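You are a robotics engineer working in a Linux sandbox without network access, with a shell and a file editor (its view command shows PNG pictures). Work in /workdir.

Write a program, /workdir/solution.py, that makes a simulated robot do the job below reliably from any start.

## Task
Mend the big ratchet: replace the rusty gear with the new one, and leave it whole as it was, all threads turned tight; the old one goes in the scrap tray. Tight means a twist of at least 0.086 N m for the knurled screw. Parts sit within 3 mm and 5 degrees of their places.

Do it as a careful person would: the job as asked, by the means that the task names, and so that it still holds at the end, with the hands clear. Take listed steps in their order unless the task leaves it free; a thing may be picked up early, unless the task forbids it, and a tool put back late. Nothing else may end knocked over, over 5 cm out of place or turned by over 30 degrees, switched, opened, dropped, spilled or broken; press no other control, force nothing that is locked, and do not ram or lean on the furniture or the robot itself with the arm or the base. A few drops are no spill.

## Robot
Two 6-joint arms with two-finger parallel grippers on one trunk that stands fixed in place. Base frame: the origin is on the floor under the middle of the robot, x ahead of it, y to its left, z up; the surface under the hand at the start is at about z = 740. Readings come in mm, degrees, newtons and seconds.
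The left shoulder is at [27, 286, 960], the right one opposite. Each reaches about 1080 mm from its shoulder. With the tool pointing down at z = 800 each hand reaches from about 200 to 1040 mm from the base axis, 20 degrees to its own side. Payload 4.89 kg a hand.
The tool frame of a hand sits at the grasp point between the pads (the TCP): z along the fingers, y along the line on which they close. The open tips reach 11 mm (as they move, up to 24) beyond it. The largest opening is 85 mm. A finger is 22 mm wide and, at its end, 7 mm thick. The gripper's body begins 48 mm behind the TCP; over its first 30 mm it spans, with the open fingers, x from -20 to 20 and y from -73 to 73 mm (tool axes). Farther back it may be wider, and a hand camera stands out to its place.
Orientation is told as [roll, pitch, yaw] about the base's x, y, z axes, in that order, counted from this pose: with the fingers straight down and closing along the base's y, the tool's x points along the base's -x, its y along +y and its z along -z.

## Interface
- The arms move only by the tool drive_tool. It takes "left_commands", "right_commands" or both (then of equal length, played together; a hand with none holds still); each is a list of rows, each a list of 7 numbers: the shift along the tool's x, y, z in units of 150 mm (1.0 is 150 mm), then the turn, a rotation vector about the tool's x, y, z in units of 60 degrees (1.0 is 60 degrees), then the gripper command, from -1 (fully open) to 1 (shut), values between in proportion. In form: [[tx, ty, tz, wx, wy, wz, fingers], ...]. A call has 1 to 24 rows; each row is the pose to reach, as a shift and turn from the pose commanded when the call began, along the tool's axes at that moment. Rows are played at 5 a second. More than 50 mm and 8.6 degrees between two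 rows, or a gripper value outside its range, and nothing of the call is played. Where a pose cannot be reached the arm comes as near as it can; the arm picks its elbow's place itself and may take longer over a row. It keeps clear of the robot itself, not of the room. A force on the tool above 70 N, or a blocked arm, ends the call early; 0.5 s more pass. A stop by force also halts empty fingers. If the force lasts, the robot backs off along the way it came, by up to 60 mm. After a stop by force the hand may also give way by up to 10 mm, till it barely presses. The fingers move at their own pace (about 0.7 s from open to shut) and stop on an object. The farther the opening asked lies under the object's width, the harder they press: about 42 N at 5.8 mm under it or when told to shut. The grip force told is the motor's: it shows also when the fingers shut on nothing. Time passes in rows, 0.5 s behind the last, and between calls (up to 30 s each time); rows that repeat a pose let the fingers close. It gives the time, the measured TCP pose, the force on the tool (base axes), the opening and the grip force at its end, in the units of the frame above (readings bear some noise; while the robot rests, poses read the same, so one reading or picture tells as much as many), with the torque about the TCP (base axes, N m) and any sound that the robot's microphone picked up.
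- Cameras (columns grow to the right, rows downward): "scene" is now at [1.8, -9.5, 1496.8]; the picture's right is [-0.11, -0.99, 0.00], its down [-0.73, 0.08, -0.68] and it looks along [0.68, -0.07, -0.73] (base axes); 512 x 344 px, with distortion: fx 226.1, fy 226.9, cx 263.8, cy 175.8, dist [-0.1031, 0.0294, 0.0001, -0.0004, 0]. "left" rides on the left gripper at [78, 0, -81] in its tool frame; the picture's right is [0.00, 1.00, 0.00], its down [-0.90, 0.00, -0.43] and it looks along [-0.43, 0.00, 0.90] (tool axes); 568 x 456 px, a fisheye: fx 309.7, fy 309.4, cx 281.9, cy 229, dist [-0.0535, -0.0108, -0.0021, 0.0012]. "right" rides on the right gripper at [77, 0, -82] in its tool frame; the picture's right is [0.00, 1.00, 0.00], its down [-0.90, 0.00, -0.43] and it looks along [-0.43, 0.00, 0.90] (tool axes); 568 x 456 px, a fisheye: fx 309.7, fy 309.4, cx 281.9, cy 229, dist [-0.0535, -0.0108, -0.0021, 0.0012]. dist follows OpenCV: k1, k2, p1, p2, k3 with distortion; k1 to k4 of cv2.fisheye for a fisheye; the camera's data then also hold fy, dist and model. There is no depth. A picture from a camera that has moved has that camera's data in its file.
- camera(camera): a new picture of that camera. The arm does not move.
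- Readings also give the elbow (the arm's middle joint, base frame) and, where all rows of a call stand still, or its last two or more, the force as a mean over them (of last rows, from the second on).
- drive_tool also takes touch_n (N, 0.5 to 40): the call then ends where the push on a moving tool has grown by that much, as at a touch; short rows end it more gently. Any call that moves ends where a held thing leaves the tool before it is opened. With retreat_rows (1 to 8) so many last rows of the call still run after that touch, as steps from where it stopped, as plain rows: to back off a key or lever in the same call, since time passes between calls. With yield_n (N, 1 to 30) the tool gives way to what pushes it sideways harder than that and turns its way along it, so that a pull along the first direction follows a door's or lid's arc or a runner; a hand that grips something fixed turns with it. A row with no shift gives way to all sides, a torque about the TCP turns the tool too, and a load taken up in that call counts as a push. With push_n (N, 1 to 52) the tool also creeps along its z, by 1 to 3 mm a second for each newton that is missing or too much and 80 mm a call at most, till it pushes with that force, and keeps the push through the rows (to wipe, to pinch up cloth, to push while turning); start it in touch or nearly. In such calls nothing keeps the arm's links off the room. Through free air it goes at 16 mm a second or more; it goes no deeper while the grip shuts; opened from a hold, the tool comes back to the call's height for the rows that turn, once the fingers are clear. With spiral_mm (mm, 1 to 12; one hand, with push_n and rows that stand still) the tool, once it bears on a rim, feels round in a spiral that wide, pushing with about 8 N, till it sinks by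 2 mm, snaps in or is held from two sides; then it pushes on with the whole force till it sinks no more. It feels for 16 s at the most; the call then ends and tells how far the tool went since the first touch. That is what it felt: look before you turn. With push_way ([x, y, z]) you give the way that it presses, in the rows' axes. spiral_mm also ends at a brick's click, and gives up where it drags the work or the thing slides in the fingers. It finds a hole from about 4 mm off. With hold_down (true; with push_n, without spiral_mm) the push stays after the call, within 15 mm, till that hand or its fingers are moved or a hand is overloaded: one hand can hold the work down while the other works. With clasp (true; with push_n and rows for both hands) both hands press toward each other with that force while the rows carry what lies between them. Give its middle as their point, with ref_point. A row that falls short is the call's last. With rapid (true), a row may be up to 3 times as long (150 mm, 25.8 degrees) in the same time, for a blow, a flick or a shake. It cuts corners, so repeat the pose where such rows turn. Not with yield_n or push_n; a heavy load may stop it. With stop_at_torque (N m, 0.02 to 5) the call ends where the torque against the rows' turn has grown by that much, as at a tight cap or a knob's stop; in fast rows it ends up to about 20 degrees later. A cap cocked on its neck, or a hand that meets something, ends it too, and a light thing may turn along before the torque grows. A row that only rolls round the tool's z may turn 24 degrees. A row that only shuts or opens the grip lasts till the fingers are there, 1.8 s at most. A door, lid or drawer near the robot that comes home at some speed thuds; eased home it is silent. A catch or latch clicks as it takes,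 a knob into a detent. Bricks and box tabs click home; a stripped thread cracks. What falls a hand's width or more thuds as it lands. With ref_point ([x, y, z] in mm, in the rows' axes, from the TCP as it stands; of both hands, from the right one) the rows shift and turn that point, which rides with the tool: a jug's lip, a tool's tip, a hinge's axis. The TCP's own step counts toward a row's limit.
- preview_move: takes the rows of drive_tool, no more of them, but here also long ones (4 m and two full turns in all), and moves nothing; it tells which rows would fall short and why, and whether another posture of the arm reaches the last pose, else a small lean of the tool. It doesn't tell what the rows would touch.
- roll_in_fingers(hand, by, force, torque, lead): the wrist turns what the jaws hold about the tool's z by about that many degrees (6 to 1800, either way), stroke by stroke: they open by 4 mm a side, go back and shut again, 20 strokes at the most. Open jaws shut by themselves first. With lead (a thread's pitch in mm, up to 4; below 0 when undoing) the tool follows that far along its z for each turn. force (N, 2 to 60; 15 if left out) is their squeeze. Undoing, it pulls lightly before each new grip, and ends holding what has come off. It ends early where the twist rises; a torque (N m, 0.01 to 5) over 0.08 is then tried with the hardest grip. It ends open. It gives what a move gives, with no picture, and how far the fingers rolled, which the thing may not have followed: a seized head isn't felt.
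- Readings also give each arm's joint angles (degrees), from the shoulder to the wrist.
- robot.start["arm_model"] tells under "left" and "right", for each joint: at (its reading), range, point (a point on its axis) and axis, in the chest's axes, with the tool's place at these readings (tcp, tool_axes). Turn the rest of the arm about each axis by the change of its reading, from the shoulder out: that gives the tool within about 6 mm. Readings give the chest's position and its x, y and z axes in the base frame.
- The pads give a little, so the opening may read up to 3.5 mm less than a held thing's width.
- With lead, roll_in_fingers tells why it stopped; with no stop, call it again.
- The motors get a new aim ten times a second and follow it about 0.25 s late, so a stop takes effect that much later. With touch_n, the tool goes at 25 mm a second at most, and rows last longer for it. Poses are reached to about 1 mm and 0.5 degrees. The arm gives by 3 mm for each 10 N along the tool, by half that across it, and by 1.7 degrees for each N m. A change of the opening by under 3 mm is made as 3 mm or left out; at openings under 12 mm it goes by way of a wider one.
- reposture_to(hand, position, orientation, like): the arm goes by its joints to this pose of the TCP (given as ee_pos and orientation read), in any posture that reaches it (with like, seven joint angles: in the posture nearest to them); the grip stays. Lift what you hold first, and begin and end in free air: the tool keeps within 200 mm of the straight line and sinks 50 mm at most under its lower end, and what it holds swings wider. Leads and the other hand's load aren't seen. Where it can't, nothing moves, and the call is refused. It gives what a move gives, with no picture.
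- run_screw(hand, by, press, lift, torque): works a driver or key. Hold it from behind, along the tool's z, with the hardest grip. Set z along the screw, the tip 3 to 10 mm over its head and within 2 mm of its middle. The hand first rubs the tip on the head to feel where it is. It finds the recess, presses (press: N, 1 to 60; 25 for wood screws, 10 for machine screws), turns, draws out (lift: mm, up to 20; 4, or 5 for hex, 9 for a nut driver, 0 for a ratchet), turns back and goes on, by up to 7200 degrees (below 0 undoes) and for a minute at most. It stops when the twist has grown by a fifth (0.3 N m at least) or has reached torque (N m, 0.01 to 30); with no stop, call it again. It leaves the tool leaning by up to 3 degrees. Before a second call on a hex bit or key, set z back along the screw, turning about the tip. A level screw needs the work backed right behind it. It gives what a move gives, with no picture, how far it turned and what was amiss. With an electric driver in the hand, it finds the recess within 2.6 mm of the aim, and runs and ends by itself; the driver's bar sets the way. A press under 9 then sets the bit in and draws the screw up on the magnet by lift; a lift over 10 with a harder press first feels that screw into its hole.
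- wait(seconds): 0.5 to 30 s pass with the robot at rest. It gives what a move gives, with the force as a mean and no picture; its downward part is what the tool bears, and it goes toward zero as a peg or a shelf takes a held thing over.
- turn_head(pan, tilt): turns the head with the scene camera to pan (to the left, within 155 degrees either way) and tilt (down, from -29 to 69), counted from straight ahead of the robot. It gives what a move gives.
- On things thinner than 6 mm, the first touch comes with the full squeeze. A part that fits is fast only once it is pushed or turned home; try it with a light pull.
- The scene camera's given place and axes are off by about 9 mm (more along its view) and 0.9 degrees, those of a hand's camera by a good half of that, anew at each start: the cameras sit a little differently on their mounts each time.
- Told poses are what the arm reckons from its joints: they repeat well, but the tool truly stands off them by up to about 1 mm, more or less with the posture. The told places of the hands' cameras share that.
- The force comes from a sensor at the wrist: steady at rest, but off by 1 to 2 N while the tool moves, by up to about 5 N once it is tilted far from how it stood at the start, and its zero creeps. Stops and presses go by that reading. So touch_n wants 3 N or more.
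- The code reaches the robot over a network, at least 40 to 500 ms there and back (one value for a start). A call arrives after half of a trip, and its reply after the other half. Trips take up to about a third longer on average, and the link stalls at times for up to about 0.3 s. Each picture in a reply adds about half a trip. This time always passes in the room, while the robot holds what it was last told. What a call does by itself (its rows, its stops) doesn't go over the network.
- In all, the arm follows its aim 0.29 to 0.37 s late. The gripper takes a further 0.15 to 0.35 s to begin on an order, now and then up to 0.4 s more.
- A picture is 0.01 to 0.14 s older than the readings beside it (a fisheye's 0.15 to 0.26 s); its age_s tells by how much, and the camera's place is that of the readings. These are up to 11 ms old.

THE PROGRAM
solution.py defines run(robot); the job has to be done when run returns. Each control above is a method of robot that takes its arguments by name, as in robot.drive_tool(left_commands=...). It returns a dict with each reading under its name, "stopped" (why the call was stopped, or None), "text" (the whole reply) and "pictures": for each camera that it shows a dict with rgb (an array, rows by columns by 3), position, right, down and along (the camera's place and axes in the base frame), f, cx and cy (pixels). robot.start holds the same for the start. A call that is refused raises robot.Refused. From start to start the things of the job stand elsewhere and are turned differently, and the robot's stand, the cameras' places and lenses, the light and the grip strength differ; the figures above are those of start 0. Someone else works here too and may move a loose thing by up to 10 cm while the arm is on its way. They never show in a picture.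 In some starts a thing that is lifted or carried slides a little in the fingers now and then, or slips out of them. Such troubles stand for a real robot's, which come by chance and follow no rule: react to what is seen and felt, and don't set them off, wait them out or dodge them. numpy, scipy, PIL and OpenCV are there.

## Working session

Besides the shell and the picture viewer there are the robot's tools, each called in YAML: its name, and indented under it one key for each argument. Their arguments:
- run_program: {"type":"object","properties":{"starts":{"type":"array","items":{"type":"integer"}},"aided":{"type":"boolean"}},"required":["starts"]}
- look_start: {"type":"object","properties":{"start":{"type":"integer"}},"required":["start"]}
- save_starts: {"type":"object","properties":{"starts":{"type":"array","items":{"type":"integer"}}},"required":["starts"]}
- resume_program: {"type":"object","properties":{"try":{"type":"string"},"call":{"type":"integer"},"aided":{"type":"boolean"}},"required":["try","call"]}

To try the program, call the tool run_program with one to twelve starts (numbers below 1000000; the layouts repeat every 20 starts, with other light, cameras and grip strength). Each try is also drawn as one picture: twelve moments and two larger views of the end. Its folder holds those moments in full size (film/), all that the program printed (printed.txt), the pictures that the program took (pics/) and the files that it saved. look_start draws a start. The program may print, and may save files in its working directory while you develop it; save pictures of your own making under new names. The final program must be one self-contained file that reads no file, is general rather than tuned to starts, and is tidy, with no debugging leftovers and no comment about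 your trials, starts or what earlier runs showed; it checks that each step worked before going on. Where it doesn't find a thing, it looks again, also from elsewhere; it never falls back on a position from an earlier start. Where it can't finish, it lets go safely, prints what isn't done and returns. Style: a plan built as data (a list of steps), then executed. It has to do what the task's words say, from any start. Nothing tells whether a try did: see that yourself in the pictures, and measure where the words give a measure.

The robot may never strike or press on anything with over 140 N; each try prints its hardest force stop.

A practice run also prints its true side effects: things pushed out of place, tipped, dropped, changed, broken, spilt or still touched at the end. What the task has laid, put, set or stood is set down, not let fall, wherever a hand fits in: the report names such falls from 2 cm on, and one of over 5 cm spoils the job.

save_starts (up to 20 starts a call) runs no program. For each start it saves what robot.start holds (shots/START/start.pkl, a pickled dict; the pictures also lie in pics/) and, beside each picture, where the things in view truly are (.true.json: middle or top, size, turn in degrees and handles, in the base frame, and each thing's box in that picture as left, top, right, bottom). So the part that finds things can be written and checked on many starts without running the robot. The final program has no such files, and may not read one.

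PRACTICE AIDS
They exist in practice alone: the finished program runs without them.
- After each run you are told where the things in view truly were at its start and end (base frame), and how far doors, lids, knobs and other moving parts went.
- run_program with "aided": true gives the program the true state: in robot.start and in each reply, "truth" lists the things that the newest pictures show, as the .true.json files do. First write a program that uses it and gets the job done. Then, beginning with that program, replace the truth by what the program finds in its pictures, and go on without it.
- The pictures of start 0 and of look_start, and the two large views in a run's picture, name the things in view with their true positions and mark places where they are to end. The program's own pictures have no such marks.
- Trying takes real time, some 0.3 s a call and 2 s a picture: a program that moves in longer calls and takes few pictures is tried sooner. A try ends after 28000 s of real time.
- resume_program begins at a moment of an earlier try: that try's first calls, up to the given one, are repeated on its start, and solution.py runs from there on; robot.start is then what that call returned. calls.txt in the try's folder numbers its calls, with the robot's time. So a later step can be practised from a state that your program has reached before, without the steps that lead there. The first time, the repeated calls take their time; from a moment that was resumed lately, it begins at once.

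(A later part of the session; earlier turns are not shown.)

run_program:
  starts: [40,41,42,44,47,48]
  aided: true

```text
start 40: the program ran to its end; ended at 6187 s after 4852 calls; force stops 0; side effects: none; picture: runs/027_start40/film.png
truly, at the start (base frame, mm): new gear middle [573.0, -103.0, 771.0], turned -9.0 degrees; ratchet cover middle [730.0, -127.0, 797.0], turned -90.0 degrees; knurled screw middle [730.0, -143.0, 796.0], turned -90.0 degrees; knurled screw middle [730.0, -180.0, 796.0], turned -90.0 degrees; rusty gear middle [730.0, -90.0, 794.0], turned -90.0 degrees; scrap top [678.0, 71.0, 744.0], turned -66.0 degrees; screw block middle [615.0, -340.0, 750.0], turned -90.0 degrees; scrap tray middle [678.0, 71.0, 756.0], turned -66.0 degrees; gear block middle [605.0, -220.0, 746.0], turned -90.0 degrees
truly, at the end (base frame, mm): new gear middle [730.0, -90.0, 795.0], turned 0.0 degrees; ratchet cover middle [729.0, -127.0, 797.0], turned -89.0 degrees; knurled screw middle [730.0, -143.0, 796.0], turned 149.0 degrees; knurled screw middle [730.0, -180.0, 796.0], turned 12.0 degrees; rusty gear middle [672.0, 83.0, 775.0], turned 90.0 degrees; scrap top [674.0, 82.0, 744.0], turned -66.0 degrees; screw block middle [615.0, -341.0, 750.0], turned -90.0 degrees; gear block middle [604.0, -220.0, 746.0], turned -91.0 degrees
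arming off 70
DROP of width 38.6 at [ 730.1 -160.2  860. ]
Trying to take off the cover: it slipped out of the fingers
Trying to gather the screws: a fallen screw is nowhere to be seen
Trying to gather the screws: a fallen screw is nowhere to be seen
Trying to gather the screws: a fallen screw is nowhere to be seen
Trying to take off the cover: something is in the way of the seat
Trying to gather the screws: a fallen screw is nowhere to be seen
Trying to gather the screws: a fallen screw is nowhere to be seen
Trying to gather the screws: a fallen screw is nowhere to be seen
arming old 85
DROP of width 19.0 at [703.7  -8.5 868.3]
Trying to put the rusty gear in the scrap tray: it slipped out of the fingers
arming new 48
DROP of width 19.0 at [ 573.9 -104.   868.4]
Trying to fit the new gear: it slipped out of the fingers
Trying to gather the screws: a fallen screw is nowhere to be seen
Trying to gather the screws: a fallen screw is nowhere to be seen
Trying to gather the screws: a fallen screw is nowhere to be seen
Trying to put on the cover: the fingers closed to 9.9 mm where 38.6 mm were due
Trying to gather the screws: a fallen screw is nowhere to be seen
Trying to gather the screws: a fallen screw is nowhere to be seen
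Trying to gather the screws: a fallen screw is nowhere to be seen
Trying to put on the cover: the fingers closed to 9.9 mm where 38.6 mm were due
Trying to gather the screws: a fallen screw is nowhere to be seen
Trying to gather the screws: a fallen screw is nowhere to be seen
Trying to gather the screws: a fallen screw is nowhere to be seen
Trying to put on the cover: the fingers closed to 9.9 mm where 38.6 mm were due
Trying to gather the screws: a fallen screw is nowhere to be seen
Trying to gather the screws: a fallen screw is nowhere to be seen
Trying to gather the screws: a fallen screw is nowhere to be seen
Trying to put on the cover: the fingers closed to 9.5 mm where 38.6 mm were due
Trying to put on the cover: it slipped out of the fingers
The ratchet is mended, and the rusty gear is in the scrap tray.
calls 4852

start 41: the program ran to its end; ended at 4205 s after 3157 calls; force stops 0; side effects: none; picture: runs/027_start41/film.png
truly, at the start (base frame, mm): new gear middle [755.0, -177.0, 771.0], turned 87.0 degrees; ratchet cover middle [680.0, -77.0, 797.0], turned -90.0 degrees; knurled screw middle [680.0, -93.0, 796.0], turned -90.0 degrees; knurled screw middle [680.0, -130.0, 796.0], turned -90.0 degrees; rusty gear middle [680.0, -40.0, 794.0], turned -90.0 degrees; scrap top [654.0, 181.0, 744.0], turned -104.0 degrees; scrap tray middle [654.0, 181.0, 756.0], turned -104.0 degrees; screw block middle [565.0, -290.0, 750.0], turned -90.0 degrees; gear block middle [555.0, -170.0, 746.0], turned -90.0 degrees; leaflet middle [920.0, -123.0, 873.0], turned -96.0 degrees
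truly, at the end (base frame, mm): new gear middle [680.0, -40.0, 794.0], turned 6.0 degrees; ratchet cover middle [680.0, -78.0, 797.0], turned -91.0 degrees; knurled screw middle [562.0, -264.0, 761.0], turned 90.0 degrees; rusty gear middle [656.0, 179.0, 775.0], turned -90.0 degrees; scrap top [654.0, 181.0, 744.0], turned -104.0 degrees; gear block middle [555.0, -170.0, 746.0], turned -90.0 degrees; screw block middle [562.0, -286.0, 750.0], turned -91.0 degrees; leaflet middle [920.0, -123.0, 873.0], turned -96.0 degrees; scrap tray middle [654.0, 181.0, 756.0], turned -104.0 degrees
arming off 60
DROP of width 38.6 at [680.5 -85.3 862.9]
Trying to take off the cover: it slipped out of the fingers
Trying to gather the screws: a fallen screw is nowhere to be seen
Trying to gather the screws: a fallen screw is nowhere to be seen
Trying to gather the screws: a fallen screw is nowhere to be seen
arming old 149
DROP of width 19.0 at [665.1  97.8 869.6]
Trying to put the rusty gear in the scrap tray: it slipped out of the fingers
arming new 163
DROP of width 19.0 at [751.4 -40.6 868.9]
Trying to fit the new gear: it slipped out of the fingers
Trying to fit the new gear: it slipped out of the fingers
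Trying to gather the screws: a fallen screw is nowhere to be seen
Trying to gather the screws: a fallen screw is nowhere to be seen
Trying to gather the screws: a fallen screw is nowhere to be seen
Trying to start the inner screw: a fallen screw is nowhere to be seen
Trying to start the inner screw: a fallen screw is nowhere to be seen
Trying to start the inner screw: a fallen screw is nowhere to be seen
Trying to start the inner screw: a fallen screw is nowhere to be seen
Trying to start the inner screw: a fallen screw is nowhere to be seen
Trying to start the inner screw: a fallen screw is nowhere to be seen
Not done: start the inner screw; start the outer screw; tighten the outer screw; tighten the inner screw; square up the new gear; look the ratchet over
calls 3157

start 42: the program ran to its end; ended at 1007 s after 599 calls; force stops 0; side effects: none; picture: runs/027_start42/film.png
truly, at the start (base frame, mm): new gear middle [518.0, -77.0, 771.0], turned -72.0 degrees; ratchet cover middle [730.0, -27.0, 797.0], turned -90.0 degrees; knurled screw middle [730.0, -43.0, 796.0], turned -90.0 degrees; knurled screw middle [730.0, -80.0, 796.0], turned -90.0 degrees; rusty gear middle [730.0, 10.0, 794.0], turned -90.0 degrees; scrap top [823.0, 171.0, 744.0], turned -110.0 degrees; screw block middle [615.0, -240.0, 750.0], turned -90.0 degrees; gear block middle [605.0, -120.0, 746.0], turned -90.0 degrees; scrap tray middle [823.0, 171.0, 756.0], turned -110.0 degrees
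truly, at the end (base frame, mm): new gear middle [730.0, 10.0, 795.0], turned -90.0 degrees; ratchet cover middle [730.0, -27.0, 797.0], turned -90.0 degrees; knurled screw middle [730.0, -43.0, 796.0], turned 168.0 degrees; knurled screw middle [730.0, -80.0, 796.0], turned -158.0 degrees; rusty gear middle [861.0, 168.0, 766.0], turned -21.0 degrees; scrap top [826.0, 171.0, 744.0], turned -110.0 degrees; screw block middle [618.0, -233.0, 750.0], turned -89.0 degrees; gear block middle [605.0, -120.0, 746.0], turned -90.0 degrees
arming off 66
DROP of width 38.6 at [728.8 -34.8 862.3]
Trying to take off the cover: it slipped out of the fingers
Trying to take off the cover: the fingers closed to 22.0 mm where 38.6 mm were due
arming old 157
DROP of width 19.0 at [810.3 149.6 867.9]
Trying to put the rusty gear in the scrap tray: it slipped out of the fingers
arming new 147
DROP of width 19.0 at [636.6  -4.3 867.7]
Trying to fit the new gear: it slipped out of the fingers
The ratchet is mended, and the rusty gear is in the scrap tray.
calls 599

start 44: the program ran to its end; ended at 1006 s after 549 calls; force stops 0; side effects: none; picture: runs/027_start44/film.png
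truly, at the start (base frame, mm): new gear middle [579.0, -32.0, 771.0], turned 129.0 degrees; ratchet cover middle [680.0, -77.0, 797.0], turned -90.0 degrees; knurled screw middle [680.0, -93.0, 796.0], turned -90.0 degrees; knurled screw middle [680.0, -130.0, 796.0], turned -90.0 degrees; rusty gear middle [680.0, -40.0, 794.0], turned -90.0 degrees; scrap top [698.0, 127.0, 744.0], turned -92.0 degrees; scrap tray middle [698.0, 127.0, 756.0], turned -92.0 degrees; screw block middle [565.0, -290.0, 750.0], turned -90.0 degrees; gear block middle [555.0, -170.0, 746.0], turned -90.0 degrees; leaflet middle [921.0, -196.0, 873.0], turned -90.0 degrees
truly, at the end (base frame, mm): new gear middle [680.0, -40.0, 795.0], turned 90.0 degrees; ratchet cover middle [680.0, -76.0, 797.0], turned -89.0 degrees; knurled screw middle [680.0, -93.0, 796.0], turned -145.0 degrees; knurled screw middle [680.0, -130.0, 796.0], turned -134.0 degrees; rusty gear middle [702.0, 110.0, 763.0], turned 166.0 degrees; scrap top [698.0, 130.0, 744.0], turned -92.0 degrees; screw block middle [565.0, -290.0, 750.0], turned -90.0 degrees; gear block middle [555.0, -170.0, 746.0], turned -90.0 degrees; scrap tray middle [698.0, 130.0, 756.0], turned -92.0 degrees
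arming off 98
DROP of width 38.6 at [ 678.6 -133.4  861.1]
Trying to take off the cover: it slipped out of the fingers
arming old 103
DROP of width 19.0 at [692.2  71.1 868.6]
Trying to put the rusty gear in the scrap tray: it slipped out of the fingers
Trying to put the rusty gear in the scrap tray: the rusty gear cannot be taken where it lies
arming new 177
DROP of width 19.0 at [679.8 -39.7 850.2]
Trying to fit the new gear: it slipped out of the fingers
The ratchet is mended, and the rusty gear is in the scrap tray.
calls 549

start 47: the program ran to its end; ended at 11048 s after 7711 calls; force stops 10, the hardest at 70 N; side effects: none; picture: runs/027_start47/film.png
truly, at the start (base frame, mm): new gear middle [516.0, 37.0, 771.0], turned -81.0 degrees; ratchet cover middle [630.0, 23.0, 797.0], turned -90.0 degrees; knurled screw middle [630.0, 7.0, 796.0], turned -90.0 degrees; knurled screw middle [630.0, -30.0, 796.0], turned -90.0 degrees; rusty gear middle [630.0, 60.0, 794.0], turned -90.0 degrees; scrap top [576.0, 247.0, 744.0], turned -65.0 degrees; scrap tray middle [576.0, 247.0, 756.0], turned -65.0 degrees; screw block middle [515.0, -190.0, 750.0], turned -90.0 degrees; gear block middle [505.0, -70.0, 746.0], turned -90.0 degrees; leaflet middle [808.0, 13.0, 873.0], turned -93.0 degrees
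truly, at the end (base frame, mm): new gear middle [630.0, 60.0, 795.0], turned -169.0 degrees; ratchet cover middle [631.0, 24.0, 797.0], turned -90.0 degrees; knurled screw middle [516.0, -170.0, 761.0], turned -75.0 degrees; knurled screw middle [607.0, -141.0, 752.0], turned -19.0 degrees; rusty gear middle [568.0, 267.0, 763.0], turned -96.0 degrees; scrap top [573.0, 255.0, 744.0], turned -66.0 degrees; screw block middle [516.0, -191.0, 750.0], turned -91.0 degrees; gear block middle [505.0, -70.0, 746.0], turned -90.0 degrees; leaflet middle [811.0, 13.0, 873.0], turned -93.0 degrees; scrap tray middle [573.0, 255.0, 756.0], turned -66.0 degrees
 nowhere to be seen
Trying to take off the cover: something is in the way of the seat
Trying to gather the screws: a fallen screw is nowhere to be seen
Trying to gather the screws: a fallen screw is nowhere to be seen
Trying to gather the screws: a fallen screw is nowhere to be seen
arming old 114
DROP of width 19.0 at [599.4 167.1 868.3]
Trying to put the rusty gear in the scrap tray: it slipped out of the fingers
arming new 172
DROP of width 19.0 at [629.5  60.1 867.1]
Trying to fit the new gear: it slipped out of the fingers
Trying to gather the screws: a fallen screw is nowhere to be seen
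Trying to gather the screws: a fallen screw is nowhere to be seen
Trying to gather the screws: a fallen screw is nowhere to be seen
Trying to put on the cover: the fingers closed to 9.5 mm where 38.6 mm were due
Trying to gather the screws: a fallen screw is nowhere to be seen
Trying to gather the screws: a fallen screw is nowhere to be seen
Trying to gather the screws: a fallen screw is nowhere to be seen
Trying to put on the cover: the fingers closed to 10.4 mm where 38.6 mm were due
Trying to gather the screws: a fallen screw is nowhere to be seen
Trying to gather the screws: a fallen screw is nowhere to be seen
Trying to gather the screws: a fallen screw is nowhere to be seen
Trying to put on the cover: the fingers closed to 9.5 mm where 38.6 mm were due
Trying to gather the screws: a fallen screw is nowhere to be seen
Trying to gather the screws: a fallen screw is nowhere to be seen
Trying to gather the screws: a fallen screw is nowhere to be seen
Trying to put on the cover: the fingers closed to 9.2 mm where 38.6 mm were due
Trying to gather the screws: a fallen screw cannot be taken where it lies
Trying to gather the screws: a fallen screw cannot be taken where it lies
Trying to gather the screws: a fallen screw cannot be taken where it lies
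Trying to start the inner screw: a fallen screw cannot be taken where it lies
Trying to start the inner screw: a fallen screw cannot be taken where it lies
Trying to start the inner screw: a fallen screw cannot be taken where it lies
Trying to start the inner screw: a fallen screw cannot be taken where it lies
Trying to start the inner screw: a fallen screw cannot be taken where it lies
Trying to start the inner screw: a fallen screw cannot be taken where it lies
Not done: start the inner screw; start the outer screw; tighten the outer screw; tighten the inner screw; square up the new gear; look the ratchet over
calls 7711

start 48: the program ran to its end; ended at 737 s after 483 calls; force stops 0; side effects: none; picture: runs/027_start48/film.png
truly, at the start (base frame, mm): new gear middle [571.0, -31.0, 771.0], turned -36.0 degrees; ratchet cover middle [730.0, -27.0, 797.0], turned -90.0 degrees; knurled screw middle [730.0, -43.0, 796.0], turned -90.0 degrees; knurled screw middle [730.0, -80.0, 796.0], turned -90.0 degrees; rusty gear middle [730.0, 10.0, 794.0], turned -90.0 degrees; scrap top [711.0, 227.0, 744.0], turned -72.0 degrees; screw block middle [615.0, -240.0, 750.0], turned -90.0 degrees; gear block middle [605.0, -120.0, 746.0], turned -90.0 degrees; scrap tray middle [711.0, 227.0, 756.0], turned -72.0 degrees
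truly, at the end (base frame, mm): new gear middle [571.0, -31.0, 771.0], turned -36.0 degrees; ratchet cover middle [731.0, -59.0, 813.0], turned -90.0 degrees; knurled screw middle [614.0, -219.0, 761.0], turned 45.0 degrees; knurled screw middle [730.0, -165.0, 802.0], turned 179.0 degrees; rusty gear middle [730.0, 10.0, 794.0], turned -90.0 degrees; scrap top [711.0, 227.0, 744.0], turned -72.0 degrees; scrap tray middle [711.0, 227.0, 756.0], turned -72.0 degrees; gear block middle [605.0, -120.0, 746.0], turned -90.0 degrees
arming off 72
DROP of width 38.6 at [730.6 -59.8 859.8]
Trying to take off the cover: it slipped out of the fingers
Trying to take off the cover: the cover is nowhere to be seen
Trying to take off the cover: the cover is nowhere to be seen
Trying to take off the cover: the cover is nowhere to be seen
Trying to gather the screws: a fallen screw cannot be taken where it lies
Trying to gather the screws: a fallen screw cannot be taken where it lies
Trying to gather the screws: a fallen screw cannot be taken where it lies
Trying to take off the cover: something is in the way of the seat
Trying to take off the cover: the cover is nowhere to be seen
Not done: take off the cover; calibrate the left camera; arm; put the rusty gear in the scrap tray; arm; fit the new gear; put on the cover; start the inner screw; start the outer screw; tighten the outer screw; tighten the inner screw; square up the new gear; look the ratchet over
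calls 483
```

```bash
cd /workdir; ls; ls src dev; wc -l src/*; cat dev/build.sh
```

```text
__pycache__
dev
pics
runs
shots
solution.py
src
src_A
src_B
start0
dev:
brass.pkl
build.sh
carry.py
cases.py
cs021.pkl
cv1.py
drop.py
e1.py
e10.py
e11.py
e12.py
e13.py
e2.py
e3.py
e4.py
e5.py
e6.py
e7.py
e8.py
e9.py
ed.py
ev.py
fit0.py
fit1.py
fp.py
lg.py
lib0.py
m4.npy
mont.py
mounts.pkl
show.py
sp0.py
sp1.py
t1.py
t10.py
t11.py
t12.py
t13.py
t14.py
t15.py
t16.py
t2.py
t3.py
t4.py
t5.py
t6.py
t7.py
t8.py
t9.py
vis0.py
wrap.py
x1.py
x2.py
x3.py

src:
p1_head.py
p2_view.py
p3_find.py
p4_arm.py
p5_job.py
p6_rescue.py
p7_steps.py
   74 src/p1_head.py
  273 src/p2_view.py
  120 src/p3_find.py
  156 src/p4_arm.py
  125 src/p5_job.py
  129 src/p6_rescue.py
  325 src/p7_steps.py
 1202 total
#!/bin/bash
cd /workdir
cat src/p[0-9]_*.py > solution.py
if [ "$1" = dev ]; then cat dev/wrap.py >> solution.py; shift; for f in "$@"; do cat "$f" >> solution.py; done; fi
python3 -m py_compile solution.py && wc -l solution.py
```

```bash
cd /workdir; cat src/p1_head.py src/p2*.py
```

```text
"""Mend the big ratchet: exchange its rusty gear for the new one and close it again.

Lengths are in mm and angles in degrees, in the robot's base frame. The job is the
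list PLAN at the end of this file; every step looks, acts and checks its own result.
"""
import contextlib
from collections import namedtuple

import cv2
import numpy as np
from scipy import ndimage, optimize
from scipy.spatial.transform import Rotation

# The parts' dimensions. Heights of fixed things count from the table.
TABLE = 740.0
BODY_TOP = TABLE + 50.0
GEAR_SEAT = TABLE + 23.0
THREADS = {"inner": 53.0, "outer": 90.0}     # from the gear's axis toward the handle
POST, POST_TOP = 165.0, TABLE + 53.0         # the post that holds the handle
PLATE, BOSS, BOSS_WIDTH = 5.0, 14.0, 38.6    # the cover: plate's top, collar's top and width
HEAD, SHANK, HEAD_WIDTH = 14.0, 11.0, 16.7   # a knurled screw
PITCH, THREAD_DEPTH = 1.0, 5.5
GEAR_HEIGHT, GEAR_RIM, SQUARE = 63.0, 26.5, 19.0
BLOCK_TOP, BLOCK_HOLE = TABLE + 20.0, 22.0   # the screw block; its holes lie this far from its middle
GEAR_BLOCK_LIFT = 8.0                        # a gear in the gear block stands this much higher
TRAY_FLOOR, TRAY_RIM = TABLE + 4.0, TABLE + 32.0

UP = np.array([0.0, 0.0, 1.0])
FINGERS_DOWN = np.diag([-1.0, 1.0, -1.0])
CAMERA_IN_TOOL = np.array([77.5, 0.0, -81.5])

# Where a thing is: z is the height of a gear's square's top, of a screw's top, or of a flat thing's underside.
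Pose = namedtuple("Pose", "xy yaw z score tilt", defaults=(0.0, 1.0, 0.0))
# How a fallen part lies: its thickest place, the bearing toward its top end, and its lean from upright.
Lie = namedtuple("Lie", Pose._fields)
# A round part: its cylinders (from, to, radius) counted from its thickest place, its material, its greatest lean.
Part = namedtuple("Part", "name shape material steepest")


class Trouble(Exception):
    """A step could not be done."""


def heading(yaw):
    return np.array([np.cos(np.radians(yaw)), np.sin(np.radians(yaw))])


def bearing(vector):
    return float(np.degrees(np.arctan2(vector[1], vector[0])))


def wrap(angle, period=360.0):
    return (angle + period / 2) % period - period / 2


def point(xy, z):
    return np.array([xy[0], xy[1], z], float)


def distance(a, b):
    return float(np.linalg.norm(np.subtract(a[:2], b[:2])))


def ramp(value, low, high):
    return np.clip((value - low) / (high - low), 0.0, 1.0)


def attitude(yaw=0.0, pitch=0.0, roll=0.0):
    return Rotation.from_euler("xyz", [roll, pitch, yaw], degrees=True).as_matrix() @ FINGERS_DOWN


def tip_reach(opening):
    """How far the finger tips stand beyond the TCP at this opening."""
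    return float(np.interp(opening, [0, 17, 30, 45, 60, 85], [23.4, 23.6, 23.0, 21.1, 18.3, 10.4]))


# ---------------------------------------------------------------------------- pictures

def blur(image, pixels):
    return cv2.GaussianBlur(image.astype(np.float32), (0, 0), pixels)


class View:
    """A hand camera's picture, with the geometry to relate its pixels to the room."""

    def __init__(self, picture, mount, tcp, axes, opening):
        self.rgb = picture["rgb"]
        left, _, right = np.linalg.svd(np.array([picture[k] for k in ("right", "down", "along")], float).T)
        self.told_axes, self.told_place = left @ right, np.array(picture["position"], float)
        self.focal = np.array([picture["f"], picture["fy"]], float)
        self.centre = np.array([picture["cx"], picture["cy"]], float)
        self.lens = np.array(picture["dist"], float)
        self.tcp, self.tool_axes, self.opening = tcp, axes, opening
        self.set_mount(mount)
        self.smooth = blur(self.rgb, 0.7)
        self.clear = self._clear_of_hand()
        blueness = self.smooth[..., 2] - self.smooth[..., 0]
        self.table_colour = np.median(self.smooth[blueness >= np.percentile(blueness[self.clear], 65)], axis=0)

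    def set_mount(self, mount):
        """Correct the told camera pose by a shift and a turn along the camera's own axes."""
        self.place = self.told_place + self.told_axes @ mount[:3]
        self.axes = self.told_axes @ Rotation.from_rotvec(mount[3:], degrees=True).as_matrix()
        return self

    def project(self, points):
        q = (np.asarray(points, float) - self.place) @ self.axes
        radius = np.maximum(np.hypot(q[..., 0], q[..., 1]), 1e-9)
        angle = np.minimum(np.arctan2(radius, q[..., 2]), 1.45)
        bent = angle * np.polyval([*self.lens[::-1], 1.0], angle ** 2)
        return q[..., :2] * (bent / radius)[..., None] * self.focal + self.centre

    def on_level(self, pixel, z):
        """The point at height z that shows at this pixel."""
        m = (np.asarray(pixel, float) - self.centre) / self.focal
        angle = bent = max(np.linalg.norm(m), 1e-9)
        for _ in range(15):
            angle = bent / np.polyval([*self.lens[::-1], 1.0], angle ** 2)
        ray = self.axes @ np.append(m * np.sin(angle) / bent, np.cos(angle))
        return (self.place + ray * (z - self.place[2]) / ray[2])[:2]

    def _clear_of_hand(self):
        rows, cols = np.indices(self.rgb.shape[:2])
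        off_axis = np.hypot((cols - self.centre[0]) / self.focal[0], (rows - self.centre[1]) / self.focal[1])
        clear = (off_axis < 0.86).astype(np.uint8)
        half, tip = self.opening / 2, tip_reach(self.opening)
        boxes = [(13, half - 1.5, half + 15, -20, tip + 2), (21, half - 1.5, half + 32, -45, tip - 36),
                 (21, half + 10, 75, -70, tip - 45), (38, 0, 45, -110, -52)]
        for wide, y0, y1, z0, z1 in boxes:
            for side in (-1, 1):
                corners = np.array([(x, side * y, z) for x in (-wide, wide)
                                    for y in np.linspace(y0, y1, 3) for z in np.linspace(z0, z1, 3)])
                pixels = self.project(self.tcp + corners @ self.tool_axes.T)
                cv2.fillConvexPoly(clear, cv2.convexHull(pixels.round().astype(np.int32)), 0)
        return clear.astype(bool)

    def sample(self, points, layers=None):
        """The colours (or other layers) at these points of the room, and whether each point is in clear view."""
        at = np.moveaxis(self.project(points).astype(np.float32), -1, 0)[::-1]
        values = [ndimage.map_coordinates(layer, at, order=1, mode="nearest")
                  for layer in layers or np.moveaxis(self.smooth, -1, 0)]
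        return np.stack(values, -1), ndimage.map_coordinates(self.clear, at, order=0, mode="constant")

    def tones(self, colours):
        """Lightness, redness and yellowness, as log ratios to the table's colour."""
        q = np.log((colours + 4) / (self.table_colour + 4))
        return q.mean(-1), q[..., 0] - q[..., 1], q[..., 1] - q[..., 2]

    def likeness(self, material):
        """For each pixel, from 0 to 1, how much it looks like the material; 0.5 where the hand hides it."""
        light, red, yellow = self.tones(self.smooth)
        return np.where(self.clear, material(light, blur(red, 1.0), blur(yellow, 1.0)), 0.5)

    def edginess(self):
        """For each pixel, from 0 to 1, how sharply the colour changes there."""
        shade = np.sqrt(self.smooth / self.table_colour)
        slope = np.sqrt((cv2.Sobel(shade, -1, 1, 0) ** 2 + cv2.Sobel(shade, -1, 0, 1) ** 2).mean(-1))
        return slope / (slope + 0.24) * self.clear


class Map:
    """A square piece of a picture, redrawn as a plan at one height and sorted by material."""

    def __init__(self, view, centre, z, half, step):
        line = np.arange(-half, half + step / 2, step)
        self.xy = np.stack(np.meshgrid(centre[0] + line, centre[1] + line, indexing="ij"), -1)
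        self.points, self.step = np.dstack([self.xy, np.full(self.xy.shape[:2], z)]), step
        colours, self.seen = view.sample(self.points)
        self.light, red, yellow = view.tones(colours)
        self.tray = self.seen & (yellow > 1.0) & (red < 0.75)
        self.warm = self.seen & (red > 0.23) & (red < 0.7) & (yellow > 0.29) & (yellow < 1.3)     # wood or brass
        self.black = self.seen & (self.light < -1.45) & (yellow < 0.5)
        self.table = self.seen & (red + yellow < 0.14) & (self.light > -1.3) & (self.light < 0.38)

    def share(self, mask, inner, outer):
        """For each cell, the mask's mean over a ring round it."""
        cells = int(outer / self.step)
        apart = np.hypot(*np.mgrid[-cells:cells + 1, -cells:cells + 1]) * self.step
        ring = ((apart >= inner) & (apart < outer)).astype(np.float32)
        return cv2.filter2D(mask.astype(np.float32), -1, ring / ring.sum())

    def blobs(self, mask, least, most, clean=3.0):
        """The mask's patches with an area within bounds, largest first, each as its points."""
        kernel = cv2.getStructuringElement(cv2.MORPH_ELLIPSE, (int(clean / self.step) | 1,) * 2)
        labels, count = ndimage.label(cv2.morphologyEx(mask.astype(np.uint8), cv2.MORPH_OPEN, kernel))
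        areas = np.bincount(labels.ravel()) * self.step ** 2
        return [self.xy[labels == k] for k in np.argsort(-areas) if k and least <= areas[k] <= most]


# An outline is an array of edge points in a thing's own frame: x, y, the edge's normal,
# its height, and its height where the camera sees the wall below it instead.

def circle(x, radius, z, foot=None, start=0.0, end=360.0):
    count = max(int(np.radians(end - start) * radius / 2.0), 12)
    angles = np.radians(start + (np.arange(count) + 0.5) * (end - start) / count)
    return np.array([(x + radius * np.cos(a), radius * np.sin(a), np.cos(a), np.sin(a), z,
                      z if foot is None else foot) for a in angles])


def rectangle(length, width, z, spacing=2.0):
    rows = []
    for side in (-1, 1):
        rows += [(x, side * width / 2, 0, side, z, z) for x in np.linspace(-1, 1, int(length / spacing)) * (length / 2 - 2)]
        rows += [(side * length / 2, y, side, 0, z, z) for y in np.linspace(-1, 1, int(width / spacing)) * (width / 2 - 2)]
    return np.array(rows)


def teardrop(z, foot):
    big, small, span = 30.0, 14.0, THREADS["outer"]
    angle = np.degrees(np.arccos((big - small) / span))
    parts = [circle(0, big, z, foot, angle, 360 - angle), circle(span, small, z, foot, -angle, angle)]
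    for normal in (heading(angle), heading(-angle)):
        ends = big * normal, np.array([span, 0]) + small * normal
        parts.append([(*xy, *normal, z, foot) for xy in np.linspace(*ends, 40)])
    return np.vstack(parts)


def sloped(outline, tilt):
    """The outline with its x axis dipping by this angle."""
    cos, sin = heading(tilt)
    x, heights = outline[:, :1], outline[:, 4:]
    return np.hstack([x * cos + heights[:, :1] * sin, outline[:, 1:4], heights * cos - x * sin])


def edge_scores(view, outline, poses, width, dark):
    """How well the outline lies on edges of the picture for each pose (x, y, yaw, z), from 0 to 1."""
    turn = np.exp(1j * np.radians(poses[:, 2:3]))
    places = (outline[:, 0] + 1j * outline[:, 1]) * turn + poses[:, :1] + 1j * poses[:, 1:2]
    normals = (outline[:, 2] + 1j * outline[:, 3]) * turn
    facing = ((complex(*view.place[:2]) - places) * normals.conj()).real > 0
    heights = np.where(facing, outline[:, 5], outline[:, 4]) + poses[:, 3:]
    (outer, seen), (inner, also) = (view.sample(np.stack([p.real, p.imag, heights], -1))
                                    for p in (places + width * normals, places - width * normals))
    step = (outer - inner) / view.table_colour
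    if dark:
        strength = np.maximum(step.mean(-1), 0) * (inner.mean(-1) < 0.45 * view.table_colour.mean())
    else:
        strength = np.sqrt((step ** 2).mean(-1) + 4 * step.var(-1))
    return (strength / (strength + 0.2) * seen * also).mean(-1)


def fit_outline(views, outline, guess, reach, turn, rise=0.0, dark=False):
    """The pose, within these bounds of the guess, at which the outline fits the pictures best."""
    best, outline = np.array([*guess.xy, guess.yaw, guess.z], float), sloped(outline, guess.tilt)
    lever = np.radians(np.hypot(outline[:, 0], outline[:, 1]).max())
    bounds, step = np.array([reach, reach, turn * lever, rise]), float(np.clip(reach / 5, 0.6, 2.0))
    while step > 0.05:
        steps = step * np.array([1.0, 1.0, 1.0, 1.5])
        grid = np.meshgrid(*(np.arange(-n, n + 1) for n in np.round(bounds / steps)))
        poses = best + np.stack(grid, -1).reshape(-1, 4) * steps / (1, 1, lever, 1)
        points = outline[::max(len(outline) // 38, 1)] if len(poses) > 2000 else outline
        scores = np.concatenate([np.mean([edge_scores(view, points, poses[k:k + 2000], max(step, 0.7), dark)
                                          for view in views], axis=0) for k in range(0, len(poses), 2000)])
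        best, bounds, step = poses[scores.argmax()], steps * (bounds > 0), step / 2
    return Pose(best[:2], float(best[2]), float(best[3]), float(scores.max()), guess.tilt)


def fit_in_space(views, outline, guess, reach, turn, rise, levels, dark=False):
    """Fit the height too; if it comes out near one of the levels at which the thing can rest, take that."""
    fit = fit_outline(views, outline, guess, reach, turn, rise, dark)
    for level in levels:
        if abs(level - fit.z) < 3.5:
            return fit_outline(views, outline, fit._replace(z=level), 2.4, 2.0, dark=dark)
    return fit


def rims(shape, poses):
    """For each pose (place and axis) and each cylinder of the shape, points round the cylinder's two ends."""
    across = np.cross(poses[:, 3:], (0.6, 0.48, 0.64))
    across /= np.linalg.norm(across, axis=1, keepdims=True)
    frames = np.stack([across, np.cross(poses[:, 3:], across), poses[:, 3:]], axis=1)
    own = [[(*1.02 * radius * heading(angle), end) for end in ends for angle in range(0, 360, 30)] for *ends, radius in shape]
    return poses[:, None, None, :3] + np.einsum("cpk,nkj->ncpj", own, frames)


def silhouette_scorer(view, part, centre, half):
    """A function that tells how well the part, in poses near this centre, stands out in the picture."""
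    size, scale = 130, 65 * np.linalg.norm(centre - view.place) / (half * view.focal[0])
    corner = size / 2 - scale * view.project(centre)
    like, edges = (cv2.warpAffine(blur(layer, 0.4 / scale), np.column_stack([scale * np.eye(2), corner]), (size, size))
                   for layer in (view.likeness(part.material), view.edginess()))
    wide, narrow = (cv2.getStructuringElement(cv2.MORPH_ELLIPSE, (n, n)) for n in (7, 3))

    def score(cylinders):
        inside = np.zeros((size, size), np.uint8)
        for pixels in cylinders:
            cv2.fillConvexPoly(inside, cv2.convexHull(pixels), 1, shift=4)
        around, border = cv2.dilate(inside, wide) - inside, inside - cv2.erode(inside, narrow)
        return cv2.mean(like, inside)[0] - cv2.mean(like, around)[0] + 1.2 * cv2.mean(edges, border)[0]

    return lambda points: [score(c) for c in (16 * (scale * view.project(points) + corner)).astype(np.int32)]


def girth(part):
    return 2 * max(radius for _, _, radius in part.shape)


def fit_part(views, part, xy):
    """How the part lies near xy: many guesses are bettered by random steps, and the worse ones dropped."""
    length, reach = part.shape[-1][1] - part.shape[0][0], girth(part) / 2 + 2
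    centre, chance = point(xy, TABLE + 42), np.random.default_rng(0)
    scorers = [silhouette_scorer(view, part, centre, 0.8 * length + reach + 8) for view in views]
    poses, scores = np.hstack([np.tile(centre, (48, 1)), chance.normal(size=(48, 3))]), np.full(48, -1.0)
    for spread, count in zip([None, *np.geomspace(0.25, 0.015, 16)], np.geomspace(48, 2, 17).astype(int)):
        best = np.argsort(-scores)[:count]
        if spread:
            steps = chance.normal(size=(count, 600 // count, 6)) * spread * np.repeat([length / 3, 1], 3)
            steps *= chance.uniform(0.3, 1.2, (count, 600 // count, 1))
            steps[:, 0] = 0
        else:
            steps = chance.uniform(-1, 1, (count, 60, 6)) * (reach, reach, 36, 0, 0, 0)
        trials = poses[best, None] + steps
        trials[..., 3:] /= np.linalg.norm(trials[..., 3:], axis=-1, keepdims=True)
        points = rims(part.shape, trials.reshape(-1, 6))
        marks = np.mean([scorer(points) for scorer in scorers], axis=0).reshape(count, -1)
        marks -= 0.02 * np.maximum(TABLE - points[..., 2].min((1, 2)), 0).reshape(count, -1)     # not into the table
        marks -= trials[..., 5] < np.cos(np.radians(part.steepest))
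        poses, scores = trials[np.arange(count), marks.argmax(1)], marks.max(1)
    pose = poses[scores.argmax()]
    return Lie(pose[:2], bearing(pose[3:]), pose[2], scores.max(), np.degrees(np.arccos(pose[5])))


def hole_centre(view, xy, z, radius):
    """The middle of the dark hole near xy, or None if there is no hole of about this radius."""
    for _ in range(4):
        plan = Map(view, xy, z, radius + 3.5, 0.2)
        apart = np.linalg.norm(plan.xy - xy, axis=-1)
        shade = np.exp(plan.light)
        around = np.median(shade[(apart > radius + 1.5) & (apart < radius + 3.5)])
        weight = np.clip((0.85 - shade / around) / 0.3, 0, 1) * (apart < radius + 1.5)
        size = np.sqrt(weight.sum() / np.pi) * plan.step
        if size < 0.4 * radius:
            return None
        xy = np.tensordot(weight, plan.xy, 2) / weight.sum()
    return xy if 0.7 * radius < size < 1.3 * radius and plan.seen[apart < radius].all() else None


def fit_mount(sights, marks, unknowns=()):
    """The camera's mount that best explains the sights: pictures, and the pixels at which they show marks(*unknowns)."""
    def misfit(x):
        return np.concatenate([((view.set_mount(x[:6]).project(marks(*x[6:])) - pixels) / 0.3).ravel()
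                               for view, pixels in sights] + [x[:3] / 5.0, x[3:6] / 0.5])

    fit = optimize.least_squares(misfit, [*np.zeros(6), *unknowns])
    if np.abs(fit.fun).max() > 8:
        raise Trouble("the camera's sights do not agree")
    return fit.x[:6]
```

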